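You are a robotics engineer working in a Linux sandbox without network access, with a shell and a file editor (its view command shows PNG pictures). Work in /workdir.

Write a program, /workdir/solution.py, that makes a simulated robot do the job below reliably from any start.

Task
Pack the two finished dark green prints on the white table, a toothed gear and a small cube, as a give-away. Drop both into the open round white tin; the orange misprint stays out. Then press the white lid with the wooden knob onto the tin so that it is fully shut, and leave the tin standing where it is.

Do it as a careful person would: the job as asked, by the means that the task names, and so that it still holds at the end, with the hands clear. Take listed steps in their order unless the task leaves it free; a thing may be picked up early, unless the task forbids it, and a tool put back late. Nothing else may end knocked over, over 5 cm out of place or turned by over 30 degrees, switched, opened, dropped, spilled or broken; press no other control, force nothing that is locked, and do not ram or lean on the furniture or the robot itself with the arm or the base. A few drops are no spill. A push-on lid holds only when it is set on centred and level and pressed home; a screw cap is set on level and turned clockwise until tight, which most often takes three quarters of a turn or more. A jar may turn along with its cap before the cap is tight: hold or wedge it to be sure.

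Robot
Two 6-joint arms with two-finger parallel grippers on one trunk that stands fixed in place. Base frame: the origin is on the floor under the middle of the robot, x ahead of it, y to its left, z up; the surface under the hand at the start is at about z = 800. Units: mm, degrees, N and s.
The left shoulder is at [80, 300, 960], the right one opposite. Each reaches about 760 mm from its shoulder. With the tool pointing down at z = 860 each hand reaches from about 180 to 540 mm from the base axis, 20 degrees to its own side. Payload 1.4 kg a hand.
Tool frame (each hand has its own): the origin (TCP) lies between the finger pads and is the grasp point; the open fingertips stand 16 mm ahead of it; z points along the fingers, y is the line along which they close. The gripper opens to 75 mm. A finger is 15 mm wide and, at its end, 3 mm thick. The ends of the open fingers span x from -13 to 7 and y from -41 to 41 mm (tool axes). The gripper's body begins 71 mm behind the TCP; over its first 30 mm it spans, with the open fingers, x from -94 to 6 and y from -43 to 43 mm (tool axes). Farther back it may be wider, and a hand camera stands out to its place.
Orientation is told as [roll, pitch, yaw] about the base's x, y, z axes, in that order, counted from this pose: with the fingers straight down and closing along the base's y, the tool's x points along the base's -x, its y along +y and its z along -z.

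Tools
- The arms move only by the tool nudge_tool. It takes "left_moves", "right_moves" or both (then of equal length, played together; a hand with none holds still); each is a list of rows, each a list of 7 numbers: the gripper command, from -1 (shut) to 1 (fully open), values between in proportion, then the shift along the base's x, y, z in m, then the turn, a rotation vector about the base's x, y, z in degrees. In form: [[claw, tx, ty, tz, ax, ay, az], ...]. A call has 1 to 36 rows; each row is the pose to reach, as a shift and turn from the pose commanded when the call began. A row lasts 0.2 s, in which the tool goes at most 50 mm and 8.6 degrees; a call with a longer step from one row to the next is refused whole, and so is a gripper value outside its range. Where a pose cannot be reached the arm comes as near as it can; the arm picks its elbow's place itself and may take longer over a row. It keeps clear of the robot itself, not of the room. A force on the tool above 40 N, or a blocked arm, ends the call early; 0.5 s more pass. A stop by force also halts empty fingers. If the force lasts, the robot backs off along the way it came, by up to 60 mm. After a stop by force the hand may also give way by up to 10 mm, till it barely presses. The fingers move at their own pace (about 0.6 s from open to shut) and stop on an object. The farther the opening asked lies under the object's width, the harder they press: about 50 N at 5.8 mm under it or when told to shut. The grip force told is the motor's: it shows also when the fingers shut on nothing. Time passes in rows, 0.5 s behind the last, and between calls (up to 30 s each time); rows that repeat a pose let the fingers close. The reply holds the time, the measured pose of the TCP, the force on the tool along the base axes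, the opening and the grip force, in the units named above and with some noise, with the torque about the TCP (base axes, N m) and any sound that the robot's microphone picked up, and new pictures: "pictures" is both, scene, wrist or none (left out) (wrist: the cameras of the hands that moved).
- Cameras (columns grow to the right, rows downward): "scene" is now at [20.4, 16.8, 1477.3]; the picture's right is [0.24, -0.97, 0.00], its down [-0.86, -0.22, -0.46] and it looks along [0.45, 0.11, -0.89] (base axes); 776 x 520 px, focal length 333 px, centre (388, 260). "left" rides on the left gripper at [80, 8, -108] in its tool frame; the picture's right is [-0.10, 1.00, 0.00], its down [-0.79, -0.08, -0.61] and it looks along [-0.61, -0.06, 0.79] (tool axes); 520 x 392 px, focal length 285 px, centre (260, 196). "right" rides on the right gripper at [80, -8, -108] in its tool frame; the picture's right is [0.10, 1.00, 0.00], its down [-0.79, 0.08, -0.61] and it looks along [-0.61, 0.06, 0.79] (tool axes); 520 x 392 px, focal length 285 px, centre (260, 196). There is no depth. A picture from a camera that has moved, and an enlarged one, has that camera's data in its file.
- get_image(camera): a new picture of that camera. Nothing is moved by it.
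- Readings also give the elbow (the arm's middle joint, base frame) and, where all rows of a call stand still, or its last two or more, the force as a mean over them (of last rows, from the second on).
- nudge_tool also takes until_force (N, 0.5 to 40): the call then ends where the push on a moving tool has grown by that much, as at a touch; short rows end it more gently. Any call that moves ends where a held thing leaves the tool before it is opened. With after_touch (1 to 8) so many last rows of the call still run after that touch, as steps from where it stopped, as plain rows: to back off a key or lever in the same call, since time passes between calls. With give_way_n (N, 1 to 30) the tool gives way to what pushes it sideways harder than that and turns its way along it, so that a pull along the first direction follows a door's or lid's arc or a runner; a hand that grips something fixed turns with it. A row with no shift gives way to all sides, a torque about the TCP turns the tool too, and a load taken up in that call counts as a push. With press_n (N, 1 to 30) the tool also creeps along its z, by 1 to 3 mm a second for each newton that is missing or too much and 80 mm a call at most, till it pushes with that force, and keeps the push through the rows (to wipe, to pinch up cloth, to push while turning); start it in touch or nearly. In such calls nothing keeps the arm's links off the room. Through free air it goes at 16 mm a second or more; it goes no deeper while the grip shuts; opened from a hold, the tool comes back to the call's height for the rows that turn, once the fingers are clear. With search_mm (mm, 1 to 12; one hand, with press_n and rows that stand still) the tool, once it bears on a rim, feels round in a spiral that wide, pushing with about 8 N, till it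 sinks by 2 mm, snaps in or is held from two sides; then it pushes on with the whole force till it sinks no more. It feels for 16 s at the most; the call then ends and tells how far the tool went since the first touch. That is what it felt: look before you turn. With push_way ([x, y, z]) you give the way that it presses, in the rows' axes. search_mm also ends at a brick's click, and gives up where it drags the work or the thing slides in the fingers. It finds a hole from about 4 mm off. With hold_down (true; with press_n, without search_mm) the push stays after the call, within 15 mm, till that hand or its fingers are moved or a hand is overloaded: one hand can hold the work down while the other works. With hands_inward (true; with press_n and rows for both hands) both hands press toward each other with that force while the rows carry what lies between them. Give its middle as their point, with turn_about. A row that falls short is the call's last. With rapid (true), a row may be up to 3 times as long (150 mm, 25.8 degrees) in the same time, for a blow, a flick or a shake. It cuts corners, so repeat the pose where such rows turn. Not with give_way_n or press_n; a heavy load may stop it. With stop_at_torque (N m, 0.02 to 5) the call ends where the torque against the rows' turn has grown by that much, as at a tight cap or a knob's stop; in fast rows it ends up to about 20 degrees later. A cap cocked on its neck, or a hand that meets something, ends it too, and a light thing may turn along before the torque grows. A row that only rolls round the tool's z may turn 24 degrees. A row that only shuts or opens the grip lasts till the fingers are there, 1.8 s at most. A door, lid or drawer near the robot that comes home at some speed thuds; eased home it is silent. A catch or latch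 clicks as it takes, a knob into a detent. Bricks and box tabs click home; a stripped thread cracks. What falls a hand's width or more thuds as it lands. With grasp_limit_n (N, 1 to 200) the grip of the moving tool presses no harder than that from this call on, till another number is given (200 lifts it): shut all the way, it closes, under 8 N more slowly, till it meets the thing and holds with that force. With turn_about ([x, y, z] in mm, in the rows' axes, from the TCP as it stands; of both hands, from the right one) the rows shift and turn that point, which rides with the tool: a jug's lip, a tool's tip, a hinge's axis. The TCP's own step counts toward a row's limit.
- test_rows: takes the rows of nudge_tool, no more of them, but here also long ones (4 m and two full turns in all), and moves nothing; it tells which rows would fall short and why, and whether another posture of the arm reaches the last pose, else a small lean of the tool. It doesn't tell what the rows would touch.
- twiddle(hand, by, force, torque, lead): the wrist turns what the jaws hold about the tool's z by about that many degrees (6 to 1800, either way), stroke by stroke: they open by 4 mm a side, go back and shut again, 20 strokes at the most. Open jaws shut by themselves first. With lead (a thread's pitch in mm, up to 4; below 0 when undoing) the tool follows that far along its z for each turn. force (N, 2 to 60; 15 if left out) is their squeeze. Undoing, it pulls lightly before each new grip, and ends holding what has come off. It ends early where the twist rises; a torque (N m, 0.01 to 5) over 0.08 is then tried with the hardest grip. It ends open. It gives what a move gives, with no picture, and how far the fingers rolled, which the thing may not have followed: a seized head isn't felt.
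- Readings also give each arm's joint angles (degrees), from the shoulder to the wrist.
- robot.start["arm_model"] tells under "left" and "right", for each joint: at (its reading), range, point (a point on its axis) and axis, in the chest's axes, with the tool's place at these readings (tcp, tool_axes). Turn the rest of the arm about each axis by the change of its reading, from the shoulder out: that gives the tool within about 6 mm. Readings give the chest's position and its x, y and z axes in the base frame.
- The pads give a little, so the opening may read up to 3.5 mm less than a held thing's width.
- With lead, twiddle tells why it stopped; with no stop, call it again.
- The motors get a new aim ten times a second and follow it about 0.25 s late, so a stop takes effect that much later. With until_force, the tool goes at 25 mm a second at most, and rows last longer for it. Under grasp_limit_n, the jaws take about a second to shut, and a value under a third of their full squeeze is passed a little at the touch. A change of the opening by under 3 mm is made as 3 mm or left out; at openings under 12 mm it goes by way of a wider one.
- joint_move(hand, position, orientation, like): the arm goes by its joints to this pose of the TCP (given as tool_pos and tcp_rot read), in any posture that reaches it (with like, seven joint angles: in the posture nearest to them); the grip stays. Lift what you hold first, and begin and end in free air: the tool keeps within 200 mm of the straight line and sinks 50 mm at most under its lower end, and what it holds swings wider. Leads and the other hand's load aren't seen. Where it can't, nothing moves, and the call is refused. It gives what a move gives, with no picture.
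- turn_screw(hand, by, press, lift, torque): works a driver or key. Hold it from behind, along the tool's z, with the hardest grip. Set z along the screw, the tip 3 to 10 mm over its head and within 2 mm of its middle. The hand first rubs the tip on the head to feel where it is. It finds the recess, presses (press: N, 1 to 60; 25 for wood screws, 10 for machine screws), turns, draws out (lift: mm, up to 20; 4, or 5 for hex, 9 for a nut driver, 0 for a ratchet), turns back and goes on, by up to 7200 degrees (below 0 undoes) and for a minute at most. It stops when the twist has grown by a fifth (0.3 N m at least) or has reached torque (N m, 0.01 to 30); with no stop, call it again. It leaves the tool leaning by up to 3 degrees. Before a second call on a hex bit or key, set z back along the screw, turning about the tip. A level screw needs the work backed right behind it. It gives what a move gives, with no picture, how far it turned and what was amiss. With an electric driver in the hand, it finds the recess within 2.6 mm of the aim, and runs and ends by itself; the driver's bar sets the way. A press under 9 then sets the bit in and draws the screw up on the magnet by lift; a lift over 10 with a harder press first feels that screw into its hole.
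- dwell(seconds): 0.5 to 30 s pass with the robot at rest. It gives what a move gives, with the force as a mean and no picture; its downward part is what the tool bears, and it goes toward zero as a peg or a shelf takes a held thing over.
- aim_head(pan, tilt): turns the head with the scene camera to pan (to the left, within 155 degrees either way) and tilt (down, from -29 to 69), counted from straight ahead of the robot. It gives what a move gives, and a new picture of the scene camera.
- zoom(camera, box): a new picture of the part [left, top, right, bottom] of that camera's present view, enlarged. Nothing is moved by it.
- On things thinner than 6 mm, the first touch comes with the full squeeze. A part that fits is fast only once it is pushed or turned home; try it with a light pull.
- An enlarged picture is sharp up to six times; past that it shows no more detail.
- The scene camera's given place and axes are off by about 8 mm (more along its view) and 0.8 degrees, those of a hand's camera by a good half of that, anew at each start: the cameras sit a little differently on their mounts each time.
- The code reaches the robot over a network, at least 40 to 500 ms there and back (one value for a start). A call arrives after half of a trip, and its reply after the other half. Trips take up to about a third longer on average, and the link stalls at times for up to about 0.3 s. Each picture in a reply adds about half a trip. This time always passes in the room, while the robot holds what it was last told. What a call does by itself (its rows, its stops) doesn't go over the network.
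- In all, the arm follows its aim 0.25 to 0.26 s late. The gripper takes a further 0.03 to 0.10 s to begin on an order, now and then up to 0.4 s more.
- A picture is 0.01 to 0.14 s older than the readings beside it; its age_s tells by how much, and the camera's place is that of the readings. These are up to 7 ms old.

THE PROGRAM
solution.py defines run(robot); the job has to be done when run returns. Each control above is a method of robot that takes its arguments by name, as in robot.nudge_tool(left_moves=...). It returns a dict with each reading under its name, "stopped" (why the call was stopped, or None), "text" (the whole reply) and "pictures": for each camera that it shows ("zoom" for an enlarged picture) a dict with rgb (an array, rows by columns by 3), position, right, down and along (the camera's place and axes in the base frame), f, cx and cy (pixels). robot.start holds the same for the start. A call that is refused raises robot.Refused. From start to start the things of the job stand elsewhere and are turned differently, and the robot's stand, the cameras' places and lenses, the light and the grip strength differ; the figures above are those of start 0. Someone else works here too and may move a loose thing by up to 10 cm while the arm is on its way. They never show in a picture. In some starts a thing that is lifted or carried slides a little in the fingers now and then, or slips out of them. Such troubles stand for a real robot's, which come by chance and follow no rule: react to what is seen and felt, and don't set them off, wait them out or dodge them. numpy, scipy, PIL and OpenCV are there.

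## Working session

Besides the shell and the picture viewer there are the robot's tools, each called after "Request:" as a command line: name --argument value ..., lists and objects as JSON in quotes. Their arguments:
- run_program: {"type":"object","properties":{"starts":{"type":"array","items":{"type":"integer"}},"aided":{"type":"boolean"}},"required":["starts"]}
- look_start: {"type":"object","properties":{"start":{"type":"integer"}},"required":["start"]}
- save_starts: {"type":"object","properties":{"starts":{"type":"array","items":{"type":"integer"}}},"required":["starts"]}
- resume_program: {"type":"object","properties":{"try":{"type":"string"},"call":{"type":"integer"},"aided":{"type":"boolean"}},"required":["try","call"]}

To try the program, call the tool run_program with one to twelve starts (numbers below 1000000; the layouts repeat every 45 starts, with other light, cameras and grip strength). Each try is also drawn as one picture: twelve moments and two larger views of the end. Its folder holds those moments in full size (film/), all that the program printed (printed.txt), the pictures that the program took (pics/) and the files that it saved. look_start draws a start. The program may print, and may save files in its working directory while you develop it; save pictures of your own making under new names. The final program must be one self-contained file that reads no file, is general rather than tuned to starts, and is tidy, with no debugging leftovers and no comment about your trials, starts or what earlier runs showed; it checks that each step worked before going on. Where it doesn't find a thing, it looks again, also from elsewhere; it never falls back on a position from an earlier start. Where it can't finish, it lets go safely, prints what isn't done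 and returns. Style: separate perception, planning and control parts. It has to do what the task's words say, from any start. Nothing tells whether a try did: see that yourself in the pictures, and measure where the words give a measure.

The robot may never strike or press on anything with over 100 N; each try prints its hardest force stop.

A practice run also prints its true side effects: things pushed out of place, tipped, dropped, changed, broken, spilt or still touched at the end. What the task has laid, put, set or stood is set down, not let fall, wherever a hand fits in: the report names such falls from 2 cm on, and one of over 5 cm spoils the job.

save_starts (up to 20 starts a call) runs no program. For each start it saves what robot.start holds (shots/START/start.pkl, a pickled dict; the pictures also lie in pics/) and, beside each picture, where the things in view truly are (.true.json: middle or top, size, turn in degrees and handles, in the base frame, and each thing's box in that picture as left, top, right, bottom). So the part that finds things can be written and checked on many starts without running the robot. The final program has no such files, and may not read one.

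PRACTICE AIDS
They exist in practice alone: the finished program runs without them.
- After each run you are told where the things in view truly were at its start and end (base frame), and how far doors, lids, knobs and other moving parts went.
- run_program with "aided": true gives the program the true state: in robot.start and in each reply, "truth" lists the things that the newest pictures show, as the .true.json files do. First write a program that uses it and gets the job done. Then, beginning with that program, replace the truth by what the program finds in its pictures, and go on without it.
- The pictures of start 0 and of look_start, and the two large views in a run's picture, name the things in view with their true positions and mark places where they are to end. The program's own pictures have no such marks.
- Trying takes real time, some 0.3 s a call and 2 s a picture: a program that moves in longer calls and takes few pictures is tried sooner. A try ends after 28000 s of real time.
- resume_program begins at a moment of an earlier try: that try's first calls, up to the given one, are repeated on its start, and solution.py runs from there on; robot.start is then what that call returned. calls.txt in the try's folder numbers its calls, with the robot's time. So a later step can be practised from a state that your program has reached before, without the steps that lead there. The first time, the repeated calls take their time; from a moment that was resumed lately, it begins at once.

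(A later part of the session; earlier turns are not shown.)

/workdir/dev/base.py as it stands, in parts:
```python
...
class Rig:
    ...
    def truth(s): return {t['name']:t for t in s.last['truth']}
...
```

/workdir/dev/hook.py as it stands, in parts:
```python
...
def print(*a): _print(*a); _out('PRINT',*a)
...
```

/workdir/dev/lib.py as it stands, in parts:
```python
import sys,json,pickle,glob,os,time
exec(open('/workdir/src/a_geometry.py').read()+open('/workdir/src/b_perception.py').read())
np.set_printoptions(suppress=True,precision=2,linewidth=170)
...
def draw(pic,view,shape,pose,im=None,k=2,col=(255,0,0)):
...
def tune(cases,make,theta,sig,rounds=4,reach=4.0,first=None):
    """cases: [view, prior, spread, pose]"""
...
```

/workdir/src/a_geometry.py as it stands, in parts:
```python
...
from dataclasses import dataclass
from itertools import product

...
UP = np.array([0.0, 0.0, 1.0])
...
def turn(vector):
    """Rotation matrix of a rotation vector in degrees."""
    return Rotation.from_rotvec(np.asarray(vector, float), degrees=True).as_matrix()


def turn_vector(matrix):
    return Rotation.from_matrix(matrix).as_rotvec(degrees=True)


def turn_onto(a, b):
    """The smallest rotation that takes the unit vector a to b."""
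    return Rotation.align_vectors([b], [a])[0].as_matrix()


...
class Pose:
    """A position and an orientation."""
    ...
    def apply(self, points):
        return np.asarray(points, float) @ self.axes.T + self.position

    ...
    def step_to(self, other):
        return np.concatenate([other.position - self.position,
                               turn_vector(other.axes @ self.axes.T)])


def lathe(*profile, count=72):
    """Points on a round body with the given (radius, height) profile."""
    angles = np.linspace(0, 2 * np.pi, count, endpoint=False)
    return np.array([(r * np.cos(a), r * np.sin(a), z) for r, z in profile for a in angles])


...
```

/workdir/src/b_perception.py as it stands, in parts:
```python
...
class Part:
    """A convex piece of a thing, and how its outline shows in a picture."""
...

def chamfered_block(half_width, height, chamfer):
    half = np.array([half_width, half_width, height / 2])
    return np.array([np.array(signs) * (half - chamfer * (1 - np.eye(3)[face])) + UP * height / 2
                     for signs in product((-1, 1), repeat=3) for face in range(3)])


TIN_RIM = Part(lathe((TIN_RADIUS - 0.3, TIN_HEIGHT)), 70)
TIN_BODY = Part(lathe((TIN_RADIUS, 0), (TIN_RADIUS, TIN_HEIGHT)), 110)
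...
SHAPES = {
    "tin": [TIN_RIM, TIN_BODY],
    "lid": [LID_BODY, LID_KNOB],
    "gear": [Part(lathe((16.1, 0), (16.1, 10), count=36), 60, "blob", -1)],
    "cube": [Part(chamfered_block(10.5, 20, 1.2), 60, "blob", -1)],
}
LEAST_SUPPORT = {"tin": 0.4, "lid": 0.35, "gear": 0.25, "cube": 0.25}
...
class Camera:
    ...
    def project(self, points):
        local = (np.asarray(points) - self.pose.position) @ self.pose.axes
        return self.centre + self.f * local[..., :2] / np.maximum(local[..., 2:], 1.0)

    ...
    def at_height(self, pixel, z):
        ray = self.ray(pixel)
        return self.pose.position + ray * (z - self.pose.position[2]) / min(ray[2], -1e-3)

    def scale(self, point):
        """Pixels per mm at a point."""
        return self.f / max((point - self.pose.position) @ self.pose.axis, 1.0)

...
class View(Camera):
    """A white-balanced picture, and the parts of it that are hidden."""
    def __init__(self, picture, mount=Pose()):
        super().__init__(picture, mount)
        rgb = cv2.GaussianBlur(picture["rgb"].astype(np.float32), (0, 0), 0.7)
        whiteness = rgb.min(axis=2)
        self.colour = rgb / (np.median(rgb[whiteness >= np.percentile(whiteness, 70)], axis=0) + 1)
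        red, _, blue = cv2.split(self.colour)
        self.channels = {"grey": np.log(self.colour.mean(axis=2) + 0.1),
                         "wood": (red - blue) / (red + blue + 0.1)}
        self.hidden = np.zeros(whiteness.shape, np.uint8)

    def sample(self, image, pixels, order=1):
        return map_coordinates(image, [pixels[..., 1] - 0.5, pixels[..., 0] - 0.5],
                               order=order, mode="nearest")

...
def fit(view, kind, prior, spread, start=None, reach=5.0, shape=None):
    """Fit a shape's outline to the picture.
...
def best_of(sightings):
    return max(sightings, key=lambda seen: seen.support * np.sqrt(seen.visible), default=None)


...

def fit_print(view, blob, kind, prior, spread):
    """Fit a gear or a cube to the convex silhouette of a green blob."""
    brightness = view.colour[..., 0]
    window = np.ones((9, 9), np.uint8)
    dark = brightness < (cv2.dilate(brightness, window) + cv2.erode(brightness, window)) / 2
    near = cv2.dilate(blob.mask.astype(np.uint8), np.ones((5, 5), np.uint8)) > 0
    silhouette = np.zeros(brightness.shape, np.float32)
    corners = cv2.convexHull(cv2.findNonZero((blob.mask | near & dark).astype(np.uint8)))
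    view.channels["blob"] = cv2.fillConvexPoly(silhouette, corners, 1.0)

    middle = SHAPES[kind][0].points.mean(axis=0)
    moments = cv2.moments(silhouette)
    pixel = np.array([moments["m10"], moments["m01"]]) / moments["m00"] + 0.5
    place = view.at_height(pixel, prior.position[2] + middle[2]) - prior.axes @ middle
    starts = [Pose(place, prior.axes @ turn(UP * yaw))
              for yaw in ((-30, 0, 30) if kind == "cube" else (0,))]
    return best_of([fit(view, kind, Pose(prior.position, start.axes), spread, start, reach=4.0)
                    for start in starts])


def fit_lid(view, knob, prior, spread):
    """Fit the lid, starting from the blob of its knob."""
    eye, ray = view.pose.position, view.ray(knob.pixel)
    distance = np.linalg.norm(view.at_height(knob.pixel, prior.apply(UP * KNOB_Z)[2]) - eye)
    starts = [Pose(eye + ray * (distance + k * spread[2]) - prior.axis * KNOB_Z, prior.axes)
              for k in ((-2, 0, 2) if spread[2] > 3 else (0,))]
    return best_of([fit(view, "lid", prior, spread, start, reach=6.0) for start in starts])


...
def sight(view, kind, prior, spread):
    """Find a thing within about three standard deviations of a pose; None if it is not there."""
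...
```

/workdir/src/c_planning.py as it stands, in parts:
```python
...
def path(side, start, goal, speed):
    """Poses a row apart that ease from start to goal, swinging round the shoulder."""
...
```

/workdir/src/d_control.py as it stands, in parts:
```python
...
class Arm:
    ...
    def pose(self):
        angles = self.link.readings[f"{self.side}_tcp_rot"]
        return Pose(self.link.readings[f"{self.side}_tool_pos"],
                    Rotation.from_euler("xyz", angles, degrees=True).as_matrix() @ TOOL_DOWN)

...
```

```bash
cd /workdir; cat >> dev/lib.py <<'E'
NAMES={'gear':'printed gear','cube':'test block','tin':'gift tin','lid':'lid'}
def unpack(p): return {**p,'rgb':cv2.imdecode(p['rgb'],1)}
def load(run): return pickle.load(open(f'/workdir/runs/{run}/log.pkl','rb'))
def truepose(truth,kind):
    t=truth.get(NAMES[kind])
    return t and Pose([*t['centre'][:2],t['foot_top_z'][0]],turn(UP*t['yaw']))
def sights(pattern,kinds):
    for d in sorted(glob.glob('/workdir/runs/'+pattern)):
        run=os.path.basename(d)
        if not os.path.exists(d+'/log.pkl'): continue
        n=0
        for e in load(run):
            if e['type']=='call':
                n+=1
                if 'zoom' in e['reply']['pictures']: last=e
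            if e['type']=='sight' and e['kind'] in kinds:
                pic=unpack(last['reply']['pictures']['zoom']); v=View(pic); v.pose=Pose(*e['cam']); v.hidden=cv2.imdecode(e['hidden'],0)
                yield dict(run=run,n=n,pic=pic,view=v,kind=e['kind'],prior=Pose(*e['prior']),spread=np.array(e['spread']),seen=e['seen'] and Pose(*e['seen'][:2]),support=e['seen'] and e['seen'][2],true=truepose(last['truth'],e['kind']),call=last,side=last['args']['camera'])
def crop(im,view,point,r,k=2,size=260):
    c=view.project(point)*k; h=r*view.scale(point)*k
    M=np.array([[size/2/h,0,size/2-c[0]*size/2/h],[0,size/2/h,size/2-c[1]*size/2/h]])
    return cv2.warpAffine(im,M,(size,size),flags=cv2.INTER_LINEAR)
def sheet(ims,cols,out,labels=None):
    ims=[i.copy() for i in ims]
    for i,l in zip(ims,labels or []): cv2.putText(i,l,(3,13),0,0.42,(0,0,255),1)
    while len(ims)%cols: ims.append(np.zeros_like(ims[0]))
    cv2.imwrite(out,np.vstack([np.hstack(ims[i:i+cols]) for i in range(0,len(ims),cols)])[...,::-1])
E
cat > dev/v_sight.py <<'E'
exec(open('/workdir/dev/lib.py').read())
pat,kind,r,cols,size,mx=sys.argv[1],sys.argv[2],float(sys.argv[3]),int(sys.argv[4]),int(sys.argv[5]),int(sys.argv[6])
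ims=[];L=[]
for c in sights(pat,[kind]):
    p=c['seen'] or c['prior']; v=c['view']
    pic=dict(c['pic']); pic['rgb']=np.clip(255*(pic['rgb']/255.)**0.65,0,255).astype(np.uint8)
    ims.append(crop(draw(pic,v,SHAPES[kind],p),v,p.apply(SHAPES[kind][-1].points.mean(0)*(0.5 if kind=='lid' else 1)),r,size=size)); L.append(f"{c['run'][9:]}#{c['n']} {c['support'] or 0:.2f}")
sheet(ims[:mx],cols,'/tmp/s.png',L)
E
python3 dev/v_sight.py '010*' cube 26 6 230 24
```

```text
(no output)
```

View /tmp/s.png

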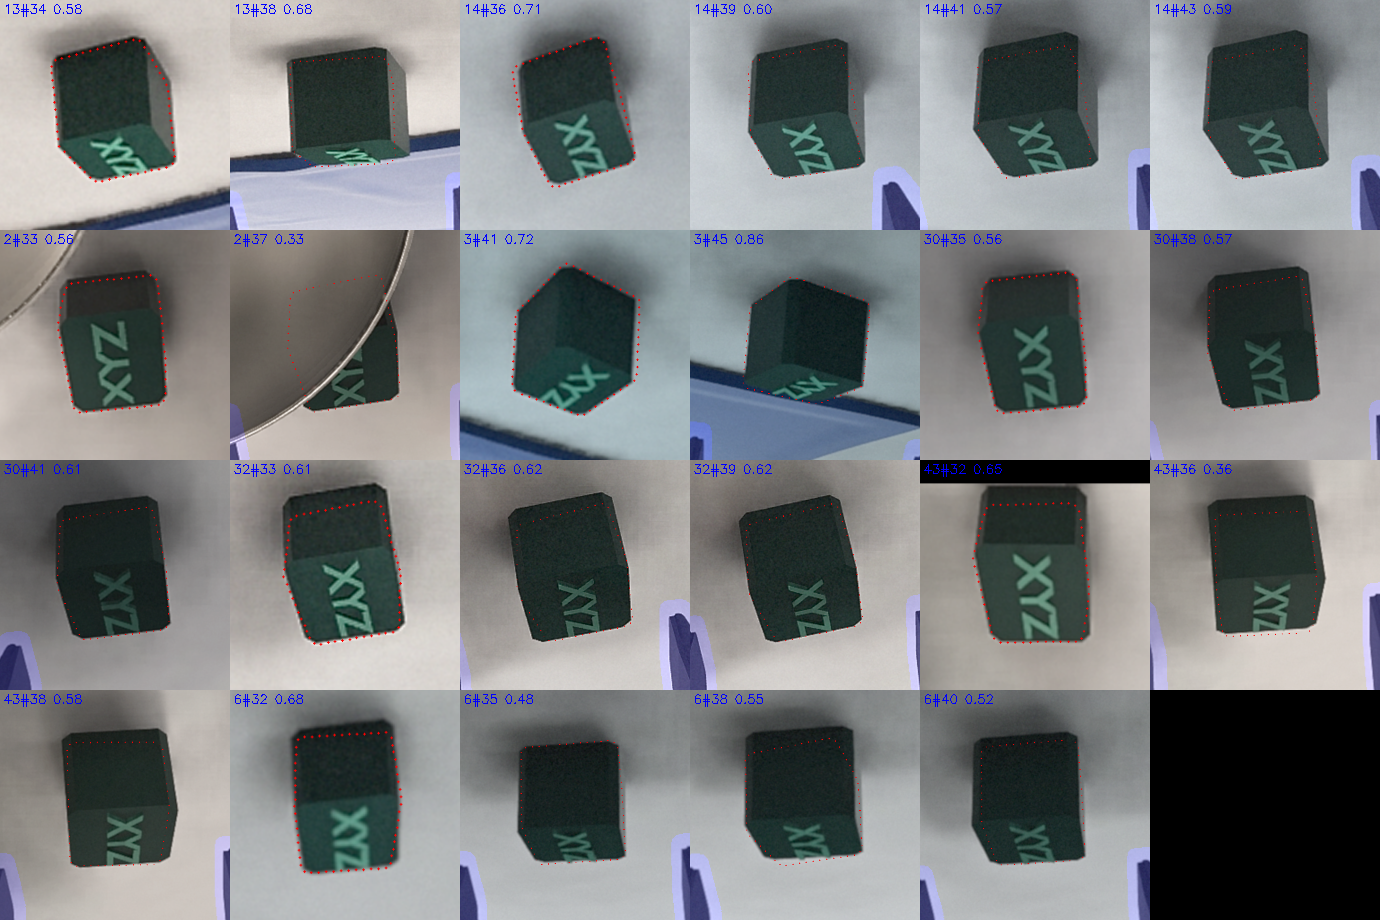

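```bash
cd /workdir; python3 dev/v_sight.py '010*' gear 28 6 230 18
```

```text
(no output)
```

View /tmp/s.png

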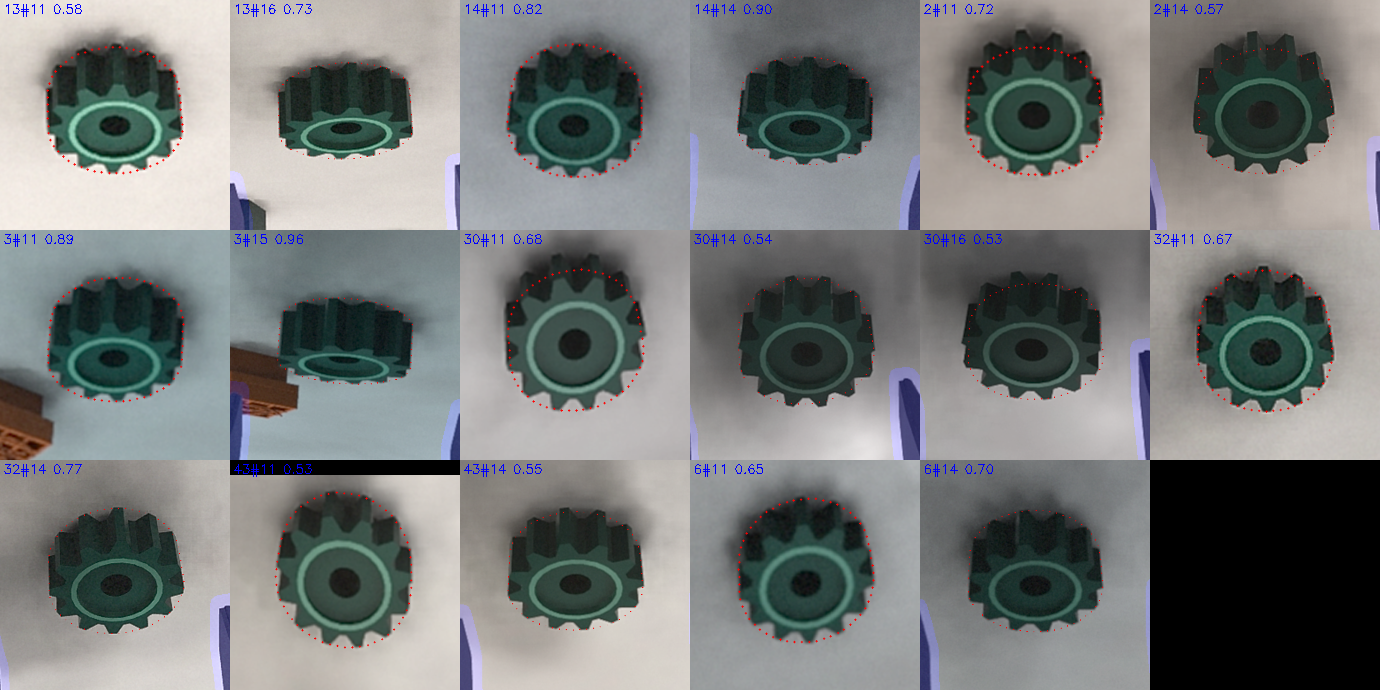

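```bash
cd /workdir; cat > dev/t_ring.py <<'E'
exec(open('/workdir/dev/lib.py').read())
shape=[Part(lathe((11,11),count=36),60,'dark',-1)]
ims=[];prof=[]
for c in sights('01*',['gear']):
    v=c['view']; v.channels['dark']=v.channels['grey']*0.3
    if c['spread'][0]>5: continue
    s=fit(v,'gear',c['prior'],[6,6,6,3,3,.1],c['seen'],reach=2.0,shape=shape)
    g=np.arange(-20,20,.1); X=np.stack([*np.meshgrid(g,g),np.full((400,400),11.)],-1)
    uv=v.project(s.pose.apply(X)).astype(np.float32)-.5
    im=cv2.remap(c['pic']['rgb'],uv[...,0],uv[...,1],cv2.INTER_CUBIC); im=np.clip(255*(im/255.)**.55,0,255).astype(np.uint8)
    for r in(16,17): cv2.circle(im,(200,200),r*10,(255,0,0),1)
    ims.append(im); print(c['run'],s.support,s.pose.position-c['true'].position,turn_vector(turn_onto(UP,s.pose.axis)))
    a=np.linspace(0,6.28,200); rr=np.arange(0,13,.25)
    prof.append([v.sample(v.channels['grey'],v.project(s.pose.apply(np.c_[r*np.cos(a),r*np.sin(a),a*0+11]))).mean() for r in rr])
print(np.c_[rr,np.mean(prof,0)].T)
sheet(ims[:6],3,'/tmp/s.png')
E
python3 dev/t_ring.py
```

```text
010_start13 0.9222723745681765 [-1.46  0.42  4.21] [-0.56 -1.5   0.  ]
010_start14 0.9261304708888207 [-2.41 -2.24  2.61] [0.2  0.23 0.  ]
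010_start2 0.8440033184743628 [-2.49 -8.63  5.4 ] [-1.15 -0.97  0.  ]
010_start3 0.7454335621949294 [-7.52 10.27 13.68] [ 2.58 -2.6   0.  ]
010_start30 0.885483804463854 [-1.24  0.38  3.82] [-1.21 -1.67  0.  ]
010_start30 0.9010748238323972 [-0.92  1.1   5.28] [-1.39 -1.87  0.  ]
010_start32 0.9273371189062967 [-4.81  3.12  2.35] [-1.38  2.18  0.  ]
010_start43 0.9157063060665921 [-4.22  2.12 -0.77] [1.09 1.59 0.  ]
010_start6 0.9029381865291056 [-1.76  8.5  -1.25] [2.4  1.72 0.  ]
[[ 0.    0.25  0.5   0.75  1.    1.25  1.5   1.75  2.    2.25  2.5   2.75  3.    3.25  3.5   3.75  4.    4.25  4.5   4.75  5.    5.25  5.5   5.75  6.    6.25  6.5
   6.75  7.    7.25  7.5   7.75  8.    8.25  8.5   8.75  9.    9.25  9.5   9.75 10.   10.25 10.5  10.75 11.   11.25 11.5  11.75 12.   12.25 12.5  12.75]
 [-1.72 -1.72 -1.72 -1.73 -1.72 -1.71 -1.7  -1.67 -1.66 -1.64 -1.63 -1.62 -1.61 -1.6  -1.59 -1.59 -1.58 -1.57 -1.57 -1.57 -1.56 -1.56 -1.55 -1.54 -1.53 -1.53 -1.53
  -1.54 -1.54 -1.55 -1.55 -1.55 -1.55 -1.55 -1.53 -1.51 -1.47 -1.37 -1.14 -0.88 -0.75 -0.73 -0.75 -0.84 -1.06 -1.27 -1.36 -1.36 -1.35 -1.33 -1.29 -1.27]]
```

View /tmp/s.png

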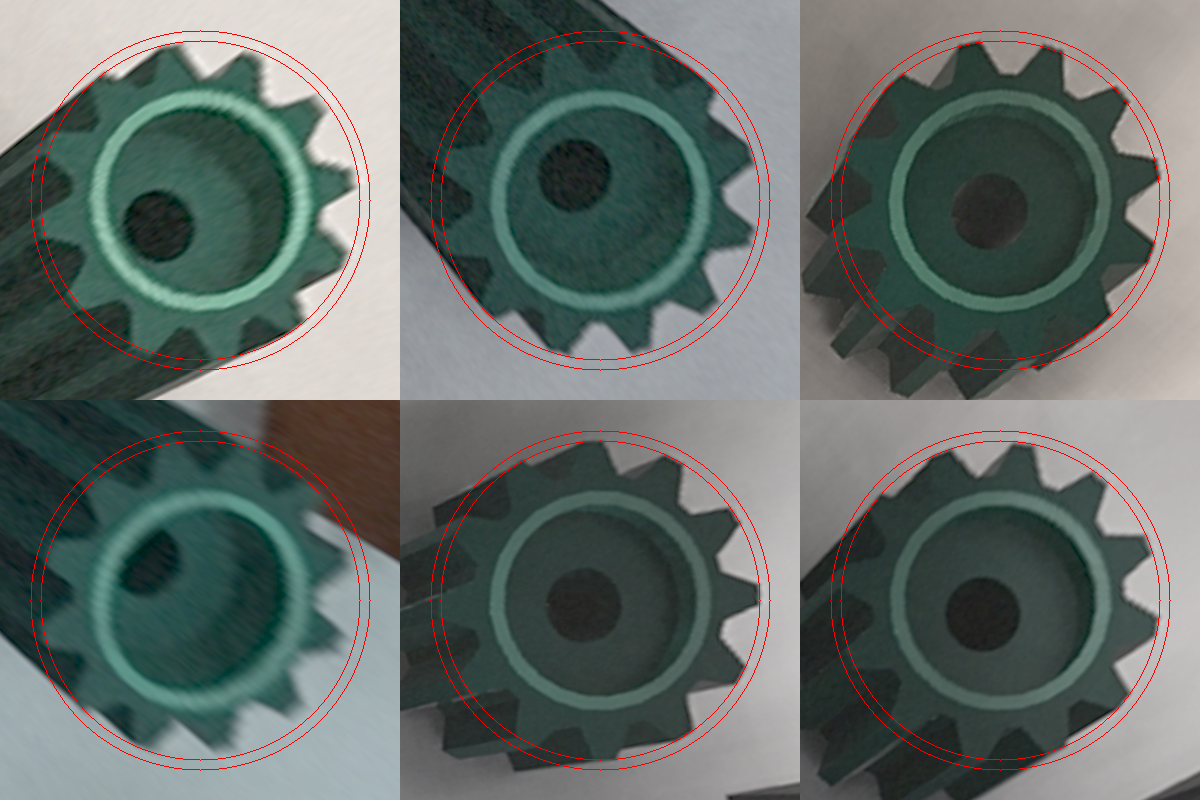

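```bash
cd /workdir; python3 - <<'E'
p=open('src/b_perception.py').read()
old=p[p.index('def chamfered_block'):p.index('TIN_RIM =')]
p=p.replace(old,'''def chamfered_block(half_width, height, chamfer):
    """The corners of a square block whose upright edges are cut off."""
    return np.array([(sx * x, sy * y, z) for sx, sy, z in product((-1, 1), (-1, 1), (0, height))
                     for x, y in permutations((half_width, half_width - chamfer))])


''')
p=p.replace('''    "gear": [Part(lathe((16.1, 0), (16.1, 10), count=36), 60, "blob", -1)],
    "cube": [Part(chamfered_block(10.5, 20, 1.2), 60, "blob", -1)],
''','''    "gear": [Part(lathe((16.0, 0), (16.0, 10.3)), 40, "bold", 1),        # the teeth's tips
             Part(lathe((11.15, 11)), 30, "bold", -1),                   # the pale ring on top
             Part(lathe((9.6, 11)), 30, "bold", 1)],
    "cube": [Part(chamfered_block(11.0, 20.0, 2.0), 80, "bold", 1)],
''')
p=p.replace('''        self.channels = {"grey": np.log(self.colour.mean(axis=2) + 0.1),
                         "wood"''','''        grey = np.log(self.colour.mean(axis=2) + 0.1)
        self.channels = {"grey": grey,
                         "bold": 0.3 * grey,          # here only strong edges count
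                         "wood"''')
old=p[p.index('def fit_print'):p.index('def fit_lid')]
p=p.replace(old,'''def fit_print(view, blob, kind, prior, spread):
    """Fit a gear or a cube, starting from a green blob on it."""
    height = 0.75 * SHAPES[kind][0].points[:, 2].max()
    place = view.at_height(blob.pixel, prior.position[2] + height) - prior.axis * height
    starts = [Pose(place, prior.axes @ turn(UP * yaw))
              for yaw in ((-30, -15, 0, 15, 30, 45) if kind == "cube" else (0,))]
    return best_of([fit(view, kind, Pose(prior.position, start.axes), spread, start, reach=7.0)
                    for start in starts])


''')
open('src/b_perception.py','w').write(p)
a=open('src/a_geometry.py').read().replace('from itertools import product','from itertools import permutations, product'); open('src/a_geometry.py','w').write(a)
E
cat > dev/t_prints.py <<'E'
exec(open('/workdir/dev/lib.py').read())
kind=sys.argv[1]; cases=[]; ims=[]; L=[]
for c in sights(sys.argv[2],[kind]):
    v=c['view']; t0=time.time(); sp=c['spread'] if c['spread'][0]>5 else np.array([5,5,5,2.5,2.5,10])
    s=sight(v,kind,c['prior'],sp)
    print(c['run'],c['n'],s and '%.2f %s tilt %s yaw %.0f'%(s.support,s.pose.position-c['true'].position,turn_vector(turn_onto(UP,s.pose.axis))[:2],(c['true'].step_to(s.pose)[5]+45)%90-45),'%.1fs'%(time.time()-t0))
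    p=s.pose if s else c['prior']
    if s: cases.append([v,Pose(c['prior'].position,turn_onto(p.axis,UP)@p.axes),[16,16,8,2,2,30],p])
    pic=dict(c['pic']); pic['rgb']=np.clip(255*(pic['rgb']/255.)**0.65,0,255).astype(np.uint8)
    ims.append(crop(draw(pic,v,SHAPES[kind],p),v,p.apply(UP*8),26,size=230)); L.append(f"{c['run'][9:]}#{c['n']}")
sheet(ims[:24],6,'/tmp/s.png',L)
if kind=='cube' and len(sys.argv)>3: tune(cases,lambda t:[Part(chamfered_block(11,t[0],t[1]),80,'bold',1)],[20,2],[1,1],reach=2)
E
python3 dev/t_prints.py gear '01*'; python3 dev/t_prints.py cube '01*' tune
```

```text
010_start13 11 0.76 [ 0.98 -2.97  4.21] tilt [-0.44 -1.28] yaw -38 0.0s
010_start13 16 0.82 [-0.25 -0.02  3.66] tilt [-0.29 -0.86] yaw 44 0.0s
010_start14 11 0.74 [-1.21 -1.69  1.81] tilt [0.05 0.15] yaw -43 0.0s
010_start14 14 0.78 [-1.68 -1.49  2.02] tilt [-0.09  0.35] yaw -39 0.0s
010_start2 11 0.80 [  1.63 -10.7    7.  ] tilt [-1.98 -2.73] yaw -10 0.0s
010_start2 14 0.69 [-1.71 -9.01  4.57] tilt [-1.13 -2.29] yaw -14 0.0s
010_start3 11 0.69 [-3.57 12.71 12.76] tilt [ 2.34 -1.94] yaw -6 0.0s
010_start3 15 0.75 [-5.77 11.37 13.14] tilt [ 2.46 -1.85] yaw -13 0.0s
010_start30 11 0.76 [ 2.62 -5.24  3.13] tilt [-1.18 -2.61] yaw -13 0.0s
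010_start30 14 0.72 [-0.21  0.21  2.77] tilt [-1.15 -1.79] yaw -17 0.0s
010_start30 16 0.75 [0.43 0.73 4.12] tilt [-1.58 -1.83] yaw 7 0.0s
010_start32 11 0.78 [-5.08  1.49  2.46] tilt [-1.78  1.95] yaw -16 0.0s
010_start32 14 0.78 [-4.41  2.6   1.81] tilt [-1.74  2.32] yaw -6 0.0s
010_start43 11 0.76 [-4.5   2.86 -0.39] tilt [0.71 1.51] yaw -40 0.0s
010_start43 14 0.75 [-2.83  1.81 -2.  ] tilt [1.2  1.54] yaw -44 0.0s
010_start6 11 0.70 [-2.    8.57 -3.24] tilt [1.66 1.32] yaw -28 0.0s
010_start6 14 0.75 [ 0.13  7.25 -3.31] tilt [2.36 1.37] yaw -29 0.0s
010_start13 34 0.91 [ 6.94 -6.79  1.72] tilt [0.28 0.68] yaw 2 0.2s
010_start13 38 0.84 [ 3.92 -2.45  4.29] tilt [0.15 1.06] yaw 2 0.2s
010_start14 36 0.82 [ 8.33 -6.82  0.92] tilt [-1.51 -1.33] yaw -0 0.1s
010_start14 39 0.82 [ 5.58 -1.84  4.16] tilt [-2.58 -0.33] yaw 0 0.2s
010_start14 41 0.83 [ 4.64 -1.4   4.49] tilt [-2.36 -0.4 ] yaw -0 0.2s
010_start14 43 0.84 [ 6.76 -0.62  3.04] tilt [-2.44 -3.14] yaw -2 0.2s
010_start2 33 0.89 [ 4.62 -7.29  0.16] tilt [-0.34 -3.61] yaw -2 0.1s
010_start2 37 0.44 [-1.38 -9.03  4.62] tilt [4.73 2.13] yaw 6 0.2s
010_start3 41 0.92 [ 4.83 13.52  5.62] tilt [ 0.96 -1.34] yaw -2 0.1s
010_start3 45 0.83 [1.38 8.22 9.51] tilt [ 0.95 -2.99] yaw 0 0.2s
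010_start30 35 0.88 [ 1.33 -8.37 -1.77] tilt [-3.61 -2.18] yaw 2 0.1s
010_start30 38 0.91 [ 1.26 -5.03 -1.16] tilt [1.64 0.17] yaw 4 0.2s
010_start30 41 0.91 [ 0.62 -5.99 -0.82] tilt [1.48 0.24] yaw 3 0.2s
010_start32 33 0.91 [-1.12 -3.45 -4.71] tilt [-3.28 -0.03] yaw 2 0.2s
010_start32 36 0.93 [-1.39 -0.23 -2.24] tilt [0.27 5.31] yaw 2 0.2s
010_start32 39 0.93 [ 0.2   2.13 -1.66] tilt [0.27 5.36] yaw 2 0.2s
010_start43 32 0.82 [-1.3  -1.02 -6.48] tilt [-1.46 -0.53] yaw -2 0.1s
010_start43 36 0.92 [ 1.64 -0.55 -6.27] tilt [2.   3.76] yaw -1 0.2s
010_start43 38 0.92 [ 2.35  1.52 -6.43] tilt [0.65 3.04] yaw -2 0.2s
010_start6 32 0.91 [  5.3    4.55 -13.51] tilt [2.48 3.22] yaw 2 0.2s
010_start6 35 0.82 [  8.44   0.42 -11.43] tilt [0.92 1.88] yaw 1 0.2s
010_start6 38 0.83 [  6.34   0.64 -10.06] tilt [2.51 2.39] yaw 4 0.1s
010_start6 40 0.83 [ 5.63 -0.87 -9.63] tilt [1.35 2.35] yaw 1 0.1s
0 [19.35  2.02] +- [0.12 0.08] sup [0.44 0.8  0.86 0.92]
1 [19.27  2.01] +- [0.12 0.08] sup [0.44 0.82 0.86 0.95]
2 [19.26  2.01] +- [0.12 0.08] sup [0.44 0.82 0.86 0.95]
3 [19.25  2.01] +- [0.12 0.08] sup [0.44 0.82 0.86 0.95]
```

```bash
cd /workdir; sed -i 's/chamfered_block(11.0, 20.0, 2.0)/chamfered_block(11.0, 19.3, 2.0)/' src/b_perception.py; cat > dev/v_lid.py <<'E'
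exec(open('/workdir/dev/lib.py').read())
ims=[];L=[]
for run in sys.argv[1:]:
    n=0; got=[]
    for e in load(run):
        if e['type']=='call':
            n+=1
            if e['control']=='zoom' and ('_align' in e['stack'] or 'cover' in e['stack']) and e['args']['camera']!='scene': got.append((n,e))
    for k in (0,1,2,6):
        n,e=got[k]; ims.append(cv2.resize(unpack(e['reply']['pictures']['zoom'])['rgb'],(348,262),interpolation=cv2.INTER_AREA)); L.append(f"{run[9:]}#{n} {e['args']['camera']}")
sheet(ims,4,'/tmp/s.png',L)
E
python3 dev/v_lid.py 009_start0 010_start3 010_start32 010_start43
```

```text
(no output)
```

View /tmp/s.png

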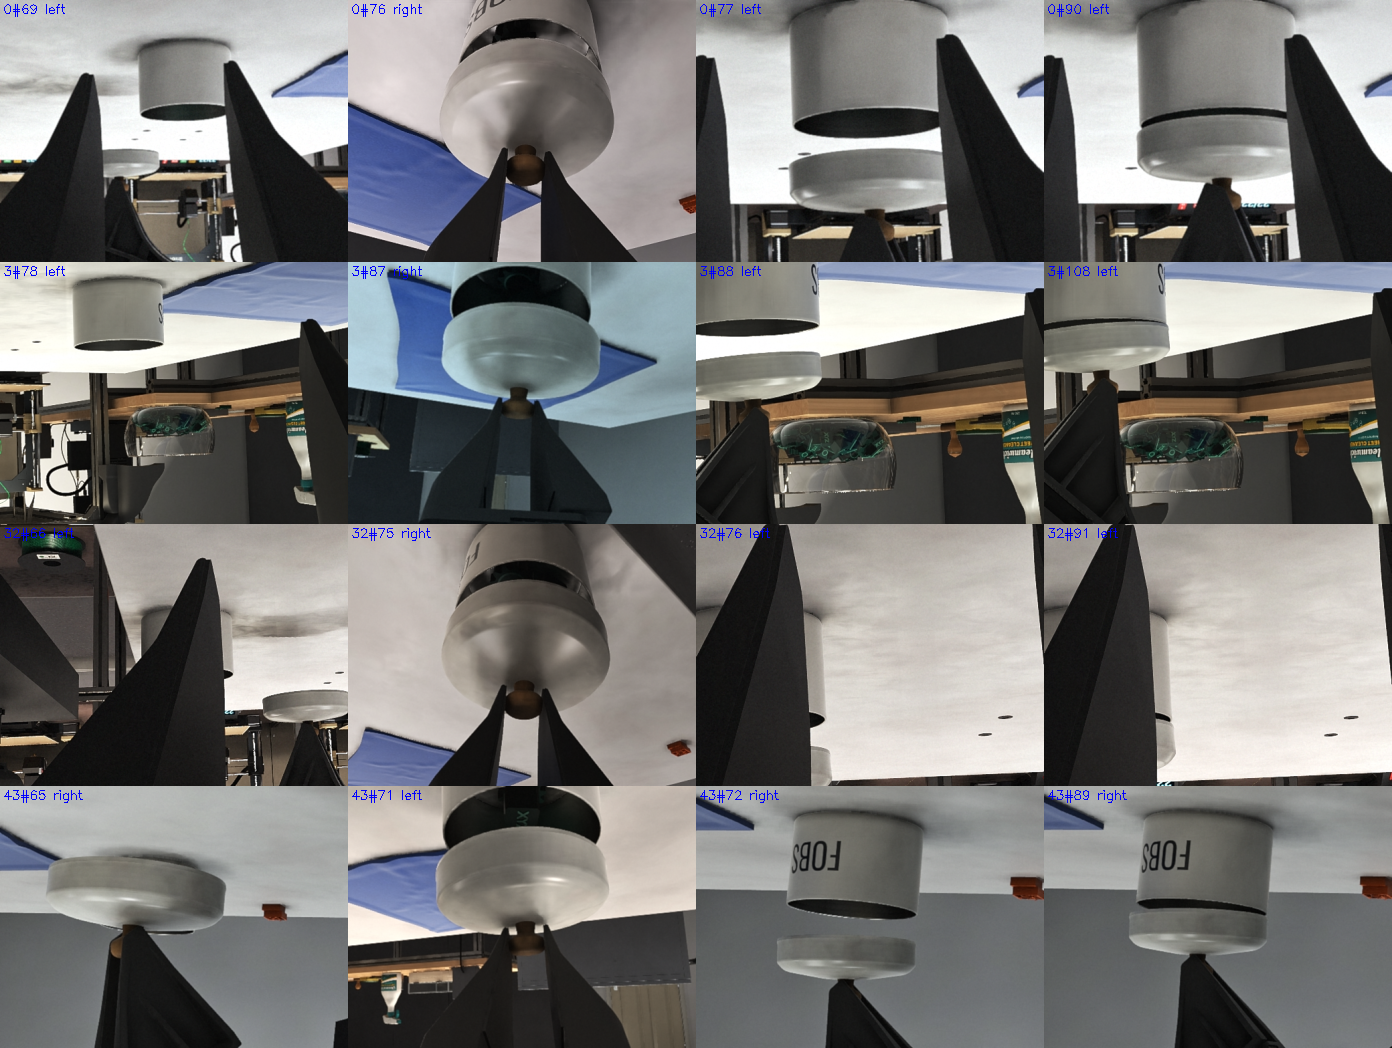

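```bash
cd /workdir; for s in 3 14 30 43; do echo "== $s"; awk '/^gap 10/{f=1} f' runs/010_start$s/out.txt | grep -vE "^ +(File|raise|self|~|Job|r=f|try|\^|arm)|Traceback" | sed -e "s/'size': \[[^]]*\], //g" -e "s/'handles': \[\[[^]]*\]\]//g" -e "s/'name': //g" -e 's/  */ /g' -e 's/\.0\b//g' | cut -c1-170 | head -22; done
```

```text
== 3
gap 10 {'lid', 'centre': [624, -119, 891], 'yaw': 97, 'tilt': 3, 'foot_top_z': [866, 916], } {'gift tin', 'centre': [624, -118, 830], 'yaw': 119, 'tilt': 0, 'foot_top_z':
 #99 settle right d 4 at [ 618.7 -114.1 922.2] miss [-0.6 -1.2 -1.9 0. 0.3 -0.1] F [1.7, 0.3, 1.2] w 19.8
 #100 settle right d 2 at [ 617.3 -115.6 918.9] miss [ 0.8 0.3 1.4 -0.1 -0.3 -0. ] F [-2.6, -0.6, 0.3] w 19.8
 #101 settle right d 2 at [ 617.4 -114.6 920. ] miss [ 0.7 -0.7 0.3 0.3 -0.1 0. ] F [-6.7, -2.3, -1.6] w 19.8
 #102 settle right d 1 at [ 618.8 -115.8 919.7] miss [-0.7 0.5 0.6 -0. 0. 0.1] F [3.2, 1.8, 0.4] w 19.8
 #103 settle right d 1 at [ 617.7 -114. 919.5] miss [ 1.1 -0.8 0.2 -0.1 -0. -0.2] F [-2.6, -1.5, -0.7] w 19.8
 #104 settle right d 1 at [ 620.1 -116.5 920.6] miss [-1.3 1.7 -0.9 0. 0.1 0.4] F [-10.7, -3.3, -1.6] w 19.8
 #105 settle right d 2 at [ 619.1 -114.1 920.8] miss [-0.3 -0.7 -1.1 0.1 0. -0.1] F [1, -0.7, 0.6] w 19.8
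 #106 settle right d 1 at [ 618.9 -115.9 917.4] miss [-0.1 1.1 2.3 -0. -0.1 0. ] F [3.9, 1.2, 0.7] w 19.8
gap 5 {'lid', 'centre': [624, -118, 885], 'yaw': 97, 'tilt': 3, 'foot_top_z': [860, 909], } {'gift tin', 'centre': [624, -118, 830], 'yaw': 119, 'tilt': 0, 'foot_top_z': 
 #109 _align right d 21 at [ 620.2 -114.9 902.2] miss [-1.3 -1. -5.8 -0.3 0.4 -0.1] F [0.2, 1, 2.1] w 19.8
down {'lid', 'centre': [626, -117, 871], 'yaw': 97, 'tilt': 3, 'foot_top_z': [847, 895], } {'gift tin', 'centre': [625, -118, 830], 'yaw': 119, 'tilt': 0, 'foot_top_z': [
 #112 bear 0 miss [-0.4 -1. -0.7 0. 0.2 -0. ] F [-4.2, -0.3, -0.8] lid [ 627. -117. 847.] 2 tin [ 626. -117. 800.]
 #113 bear 3 miss [ 0.3 0. 2.5 0.1 -0.1 -0. ] F [1.4, 0.8, 4.4] lid [ 626. -117. 845.] 2 tin [ 626. -117. 800.]
 !! call 114 ['heard: snap'] None
 #114 bear 6 miss [ 0.9 0.2 4.3 0.1 -0.1 -0.1] F [1.4, 0.1, 7.2] lid [ 626. -117. 845.] 1 tin [ 626. -117. 800.]
 #115 bear 9 miss [ 2. -0.2 5.7 0.3 -0.3 -0.2] F [-1.5, -0.9, 7.5] lid [ 626. -117. 845.] 1 tin [ 626. -117. 800.]
 #116 bear 12 miss [ 3. 0.4 7.9 0.3 -0.8 -0.2] F [-5.3, -1.5, 10.2] lid [ 626. -117. 845.] 1 tin [ 626. -117. 800.]
 !! call 117 ['heard: pop'] stopped in row 4 (right hand): the arm was blocked; the commanded pose is now the measured one
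<run_path>.Trouble: the right arm was stopped: stopped in row 4 (right hand): the arm was blocked; the commanded pose is now the measured one

== 14
gap 10 {'lid', 'centre': [633, -55, 893], 'yaw': 95, 'tilt': 0, 'foot_top_z': [871, 915], } {'gift tin', 'centre': [631, -57, 830], 'yaw': -102, 'tilt': 0, 'foot_top_z': 
 #92 settle right d 7 at [625. -61.9 906.5] miss [ 1.3 0.2 3.9 0.1 -0.2 0.1] F [4, 2.7, -1.5] w 19.2
 #93 settle right d 4 at [626.2 -62.9 909.6] miss [ 0.1 1.2 0.8 -0. -0.1 0.1] F [-0.6, 1.4, -0.2] w 19.2
 #94 settle right d 1 at [626.3 -61. 912.4] miss [ 0. -0.7 -2. 0.1 -0.2 -0.2] F [-6.1, -2.5, -2.5] w 19.2
 #95 settle right d 2 at [627.4 -62. 908. ] miss [-1.1 0.3 2.4 -0. 0.1 0. ] F [1.3, -0.1, 1.5] w 19.2
 #96 settle right d 3 at [625.1 -60.2 907.4] miss [ 0.3 -0.8 2.6 0.1 -0.2 0. ] F [7.7, 3, -0.4] w 19.2
 #97 settle right d 3 at [625.9 -62.2 910.4] miss [-0.5 1.2 -0.4 -0.1 0.1 0. ] F [7.8, 3.1, -0.5] w 19.2
 #98 settle right d 1 at [624.7 -60.4 911.2] miss [ 0.7 -0.6 -1.2 -0.1 -0. 0. ] F [5.7, 1.3, 0.7] w 19.2
 #99 settle right d 2 at [627.4 -61.5 911.6] miss [-2. 0.5 -1.6 -0.2 0.4 0.2] F [-4.7, -1.2, -1.1] w 19.2
gap 5 {'lid', 'centre': [633, -58, 889], 'yaw': 95, 'tilt': 1, 'foot_top_z': [866, 912], } {'gift tin', 'centre': [631, -57, 830], 'yaw': -102, 'tilt': 0, 'foot_top_z': [
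 #102 _align right d 21 at [634.7 -58.3 905.6] miss [ -7.3 -3.2 -15. -0.9 2.6 -0.1] F [3.8, 2.3, 3.6] w 19.2
down {'lid', 'centre': [642, -54, 884], 'yaw': 95, 'tilt': 4, 'foot_top_z': [859, 910], } {'gift tin', 'centre': [635, -56, 830], 'yaw': -102, 'tilt': 0, 'foot_top_z': [8
 #105 bear 0 miss [ 0.7 0. -0.7 0. -0.2 -0.2] F [3.9, 0.9, 1.3] lid [641. -55. 859.] 3 tin [635. -56. 800.]
 #106 bear 3 miss [ 2.3 -0.2 1.3 0.2 -0.4 -0.2] F [-9.2, -3.9, 1.5] lid [640. -55. 859.] 3 tin [634. -56. 800.]
 #107 bear 6 miss [ 2.3 0.9 2.3 0.3 -0.6 -0.2] F [-5, -1.4, 5] lid [640. -55. 859.] 3 tin [634. -56. 800.]
 #108 bear 9 miss [ 2.6 1. 3.9 0.3 -0.6 -0.2] F [-3.8, -2.1, 7.8] lid [640. -55. 859.] 2 tin [634. -56. 800.]
 !! call 109 [] stopped in row 4 (right hand): the arm was blocked; the commanded pose is now the measured one
<run_path>.Trouble: the right arm was stopped: stopped in row 4 (right hand): the arm was blocked; the commanded pose is now the measured one

== 30
gap 10 {'lid', 'centre': [416, 151, 894], 'yaw': 124, 'tilt': 5, 'foot_top_z': [866, 922], } {'gift tin', 'centre': [416, 152, 830], 'yaw': -22, 'tilt': 0, 'foot_top_z': 
 #84 settle right d 7 at [410.6 159.2 921.9] miss [ 0.3 -2. 1.5 -0.2 0.1 -0.1] F [1.4, 0.6, 1.2] w 19.4
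 #85 settle right d 3 at [411.2 156.4 924.2] miss [-0.3 0.8 -0.8 -0.1 -0.1 0.1] F [5.7, 8.9, 1.6] w 19.4
 #86 settle right d 1 at [409.8 157.5 924. ] miss [ 1.1 -0.3 -0.6 0.1 0. -0.2] F [-5.3, -5.9, -1.6] w 19.4
 #87 settle right d 1 at [411.7 156.8 924.2] miss [-0.8 0.4 -0.8 -0.1 0.1 0.1] F [1.6, 0.7, 0.9] w 19.4
 #88 settle right d 1 at [410.7 159.3 922.5] miss [ 0. -2.5 0.7 -0.4 0.2 -0.1] F [6.9, 9, 1.2] w 19.4
 #89 settle right d 3 at [411.8 156.5 922.6] miss [-1.1 0.3 0.6 -0.1 -0. 0. ] F [-1.2, -1.3, -1.3] w 19.4
 #90 settle right d 1 at [409.9 157.7 922.7] miss [ 0.8 -0.9 0.5 -0.1 -0. -0.1] F [1.1, 0.1, -2.3] w 19.4
 #91 settle right d 1 at [410.9 154.8 923.9] miss [-0.2 2. -0.7 0.3 -0.2 0. ] F [-0.9, 1.3, -0.3] w 19.4
gap 5 {'lid', 'centre': [415, 150, 887], 'yaw': 124, 'tilt': 5, 'foot_top_z': [859, 915], } {'gift tin', 'centre': [416, 152, 830], 'yaw': -21, 'tilt': 0, 'foot_top_z': [
 #94 _align right d 21 at [414.7 161.2 919.6] miss [ -3.8 -6.4 -16.7 -2. 1.5 -0.1] F [5, 7.9, 4.9] w 19.4
down {'lid', 'centre': [420, 157, 883], 'yaw': 124, 'tilt': 3, 'foot_top_z': [858, 909], } {'gift tin', 'centre': [416, 152, 830], 'yaw': -21, 'tilt': 0, 'foot_top_z': [8
 #97 bear 0 miss [ 0.6 0.4 -0.4 -0.1 -0.1 -0.1] F [-0.8, -0.4, 0] lid [420. 157. 858.] 3 tin [416. 152. 800.]
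 #98 bear 3 miss [ 2.2 -0.2 1.2 0. -0.3 -0.3] F [2.3, 3.4, 5.1] lid [420. 157. 858.] 3 tin [416. 152. 800.]
 #99 bear 6 miss [ 2.2 0.7 4. 0.1 -1. -0.1] F [-5, -6.7, 4.7] lid [420. 156. 857.] 3 tin [416. 152. 800.]
 #100 bear 9 miss [ 2.1 0.8 6.1 0.2 -1. -0.1] F [2.1, 2.2, 10.7] lid [420. 156. 856.] 3 tin [416. 152. 800.]
 #101 bear 12 miss [ 3.2 1.5 7.6 0.4 -1.1 -0.1] F [2, 4.5, 13.7] lid [420. 156. 856.] 3 tin [416. 152. 800.]
 #102 bear 15 miss [ 3.9 2. 9.1 0.6 -1.3 -0.2] F [1.2, 1, 16.3] lid [420. 156. 856.] 3 tin [416. 152. 800.]
 !! call 103 [] stopped in row 4 (right hand): the arm was blocked; the commanded pose is now the measured one
<run_path>.Trouble: the right arm was stopped: stopped in row 4 (right hand): the arm was blocked; the commanded pose is now the measured one

== 43
gap 10 {'lid', 'centre': [614, 171, 894], 'yaw': 123, 'tilt': 3, 'foot_top_z': [869, 919], } {'gift tin', 'centre': [614, 171, 830], 'yaw': 17, 'tilt': 0, 'foot_top_z': [
 #83 settle left d 7 at [610.2 173.7 904.2] miss [ 0.7 -0.1 -1.5 -0.2 -0.1 -0.1] F [-1.8, 1, 1] w 19.7
 #84 settle left d 2 at [611. 174.9 901.8] miss [-0.1 -1.3 0.9 0.1 0.3 -0.2] F [0.7, -0.2, 1.9] w 19.7
 #85 settle left d 2 at [609.5 173.3 900.7] miss [ 1.4 0.3 2. -0.2 -0.3 0.2] F [-6.1, 1, -1.3] w 19.7
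 #86 settle left d 2 at [611.1 175.3 902.6] miss [-0.2 -1.7 0.1 -0. -0.1 -0.2] F [-5.7, 1.5, -1.2] w 19.7
 #87 settle left d 0 at [611.2 175.3 902.6] miss [-0.1 0. 0. 0. 0. 0. ] F [-4.7, 1.4, -1.2] w 19.7
gap 5 {'lid', 'centre': [614, 171, 887], 'yaw': 124, 'tilt': 3, 'foot_top_z': [862, 912], } {'gift tin', 'centre': [614, 171, 830], 'yaw': 17, 'tilt': 0, 'foot_top_z': [8
 #90 _align left d 21 at [618.8 173.1 899.9] miss [ -7.6 2.2 -18.3 0.7 3. 0.1] F [-2.1, 0.6, 4.6] w 19.7
down {'lid', 'centre': [623, 169, 886], 'yaw': 123, 'tilt': 6, 'foot_top_z': [858, 915], } {'gift tin', 'centre': [617, 170, 830], 'yaw': 15, 'tilt': 0, 'foot_top_z': [80
 #93 bear 0 miss [-0.5 0.3 -1.2 -0. 0.2 -0.1] F [3.5, -0.8, -0.3] lid [623. 169. 858.] 6 tin [617. 170. 800.]
 #94 bear 3 miss [ 0.5 0.5 0.2 -0.2 -0.1 0.2] F [1.7, 0.1, 3.2] lid [623. 169. 858.] 6 tin [617. 170. 800.]
 #95 bear 6 miss [ 0.9 0. 1. -0.3 -0.3 0.3] F [2.9, -0.8, 7] lid [623. 169. 858.] 6 tin [617. 170. 800.]
 #96 bear 9 miss [ 2.2 -0.2 3.4 -0.4 -0.4 0.4] F [-2.2, -1.6, 8] lid [622. 169. 858.] 4 tin [617. 171. 800.]
 !! call 97 [] stopped in row 4 (left hand): the arm was blocked; the commanded pose is now the measured one
<run_path>.Trouble: the left arm was stopped: stopped in row 4 (left hand): the arm was blocked; the commanded pose is now the measured one
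```

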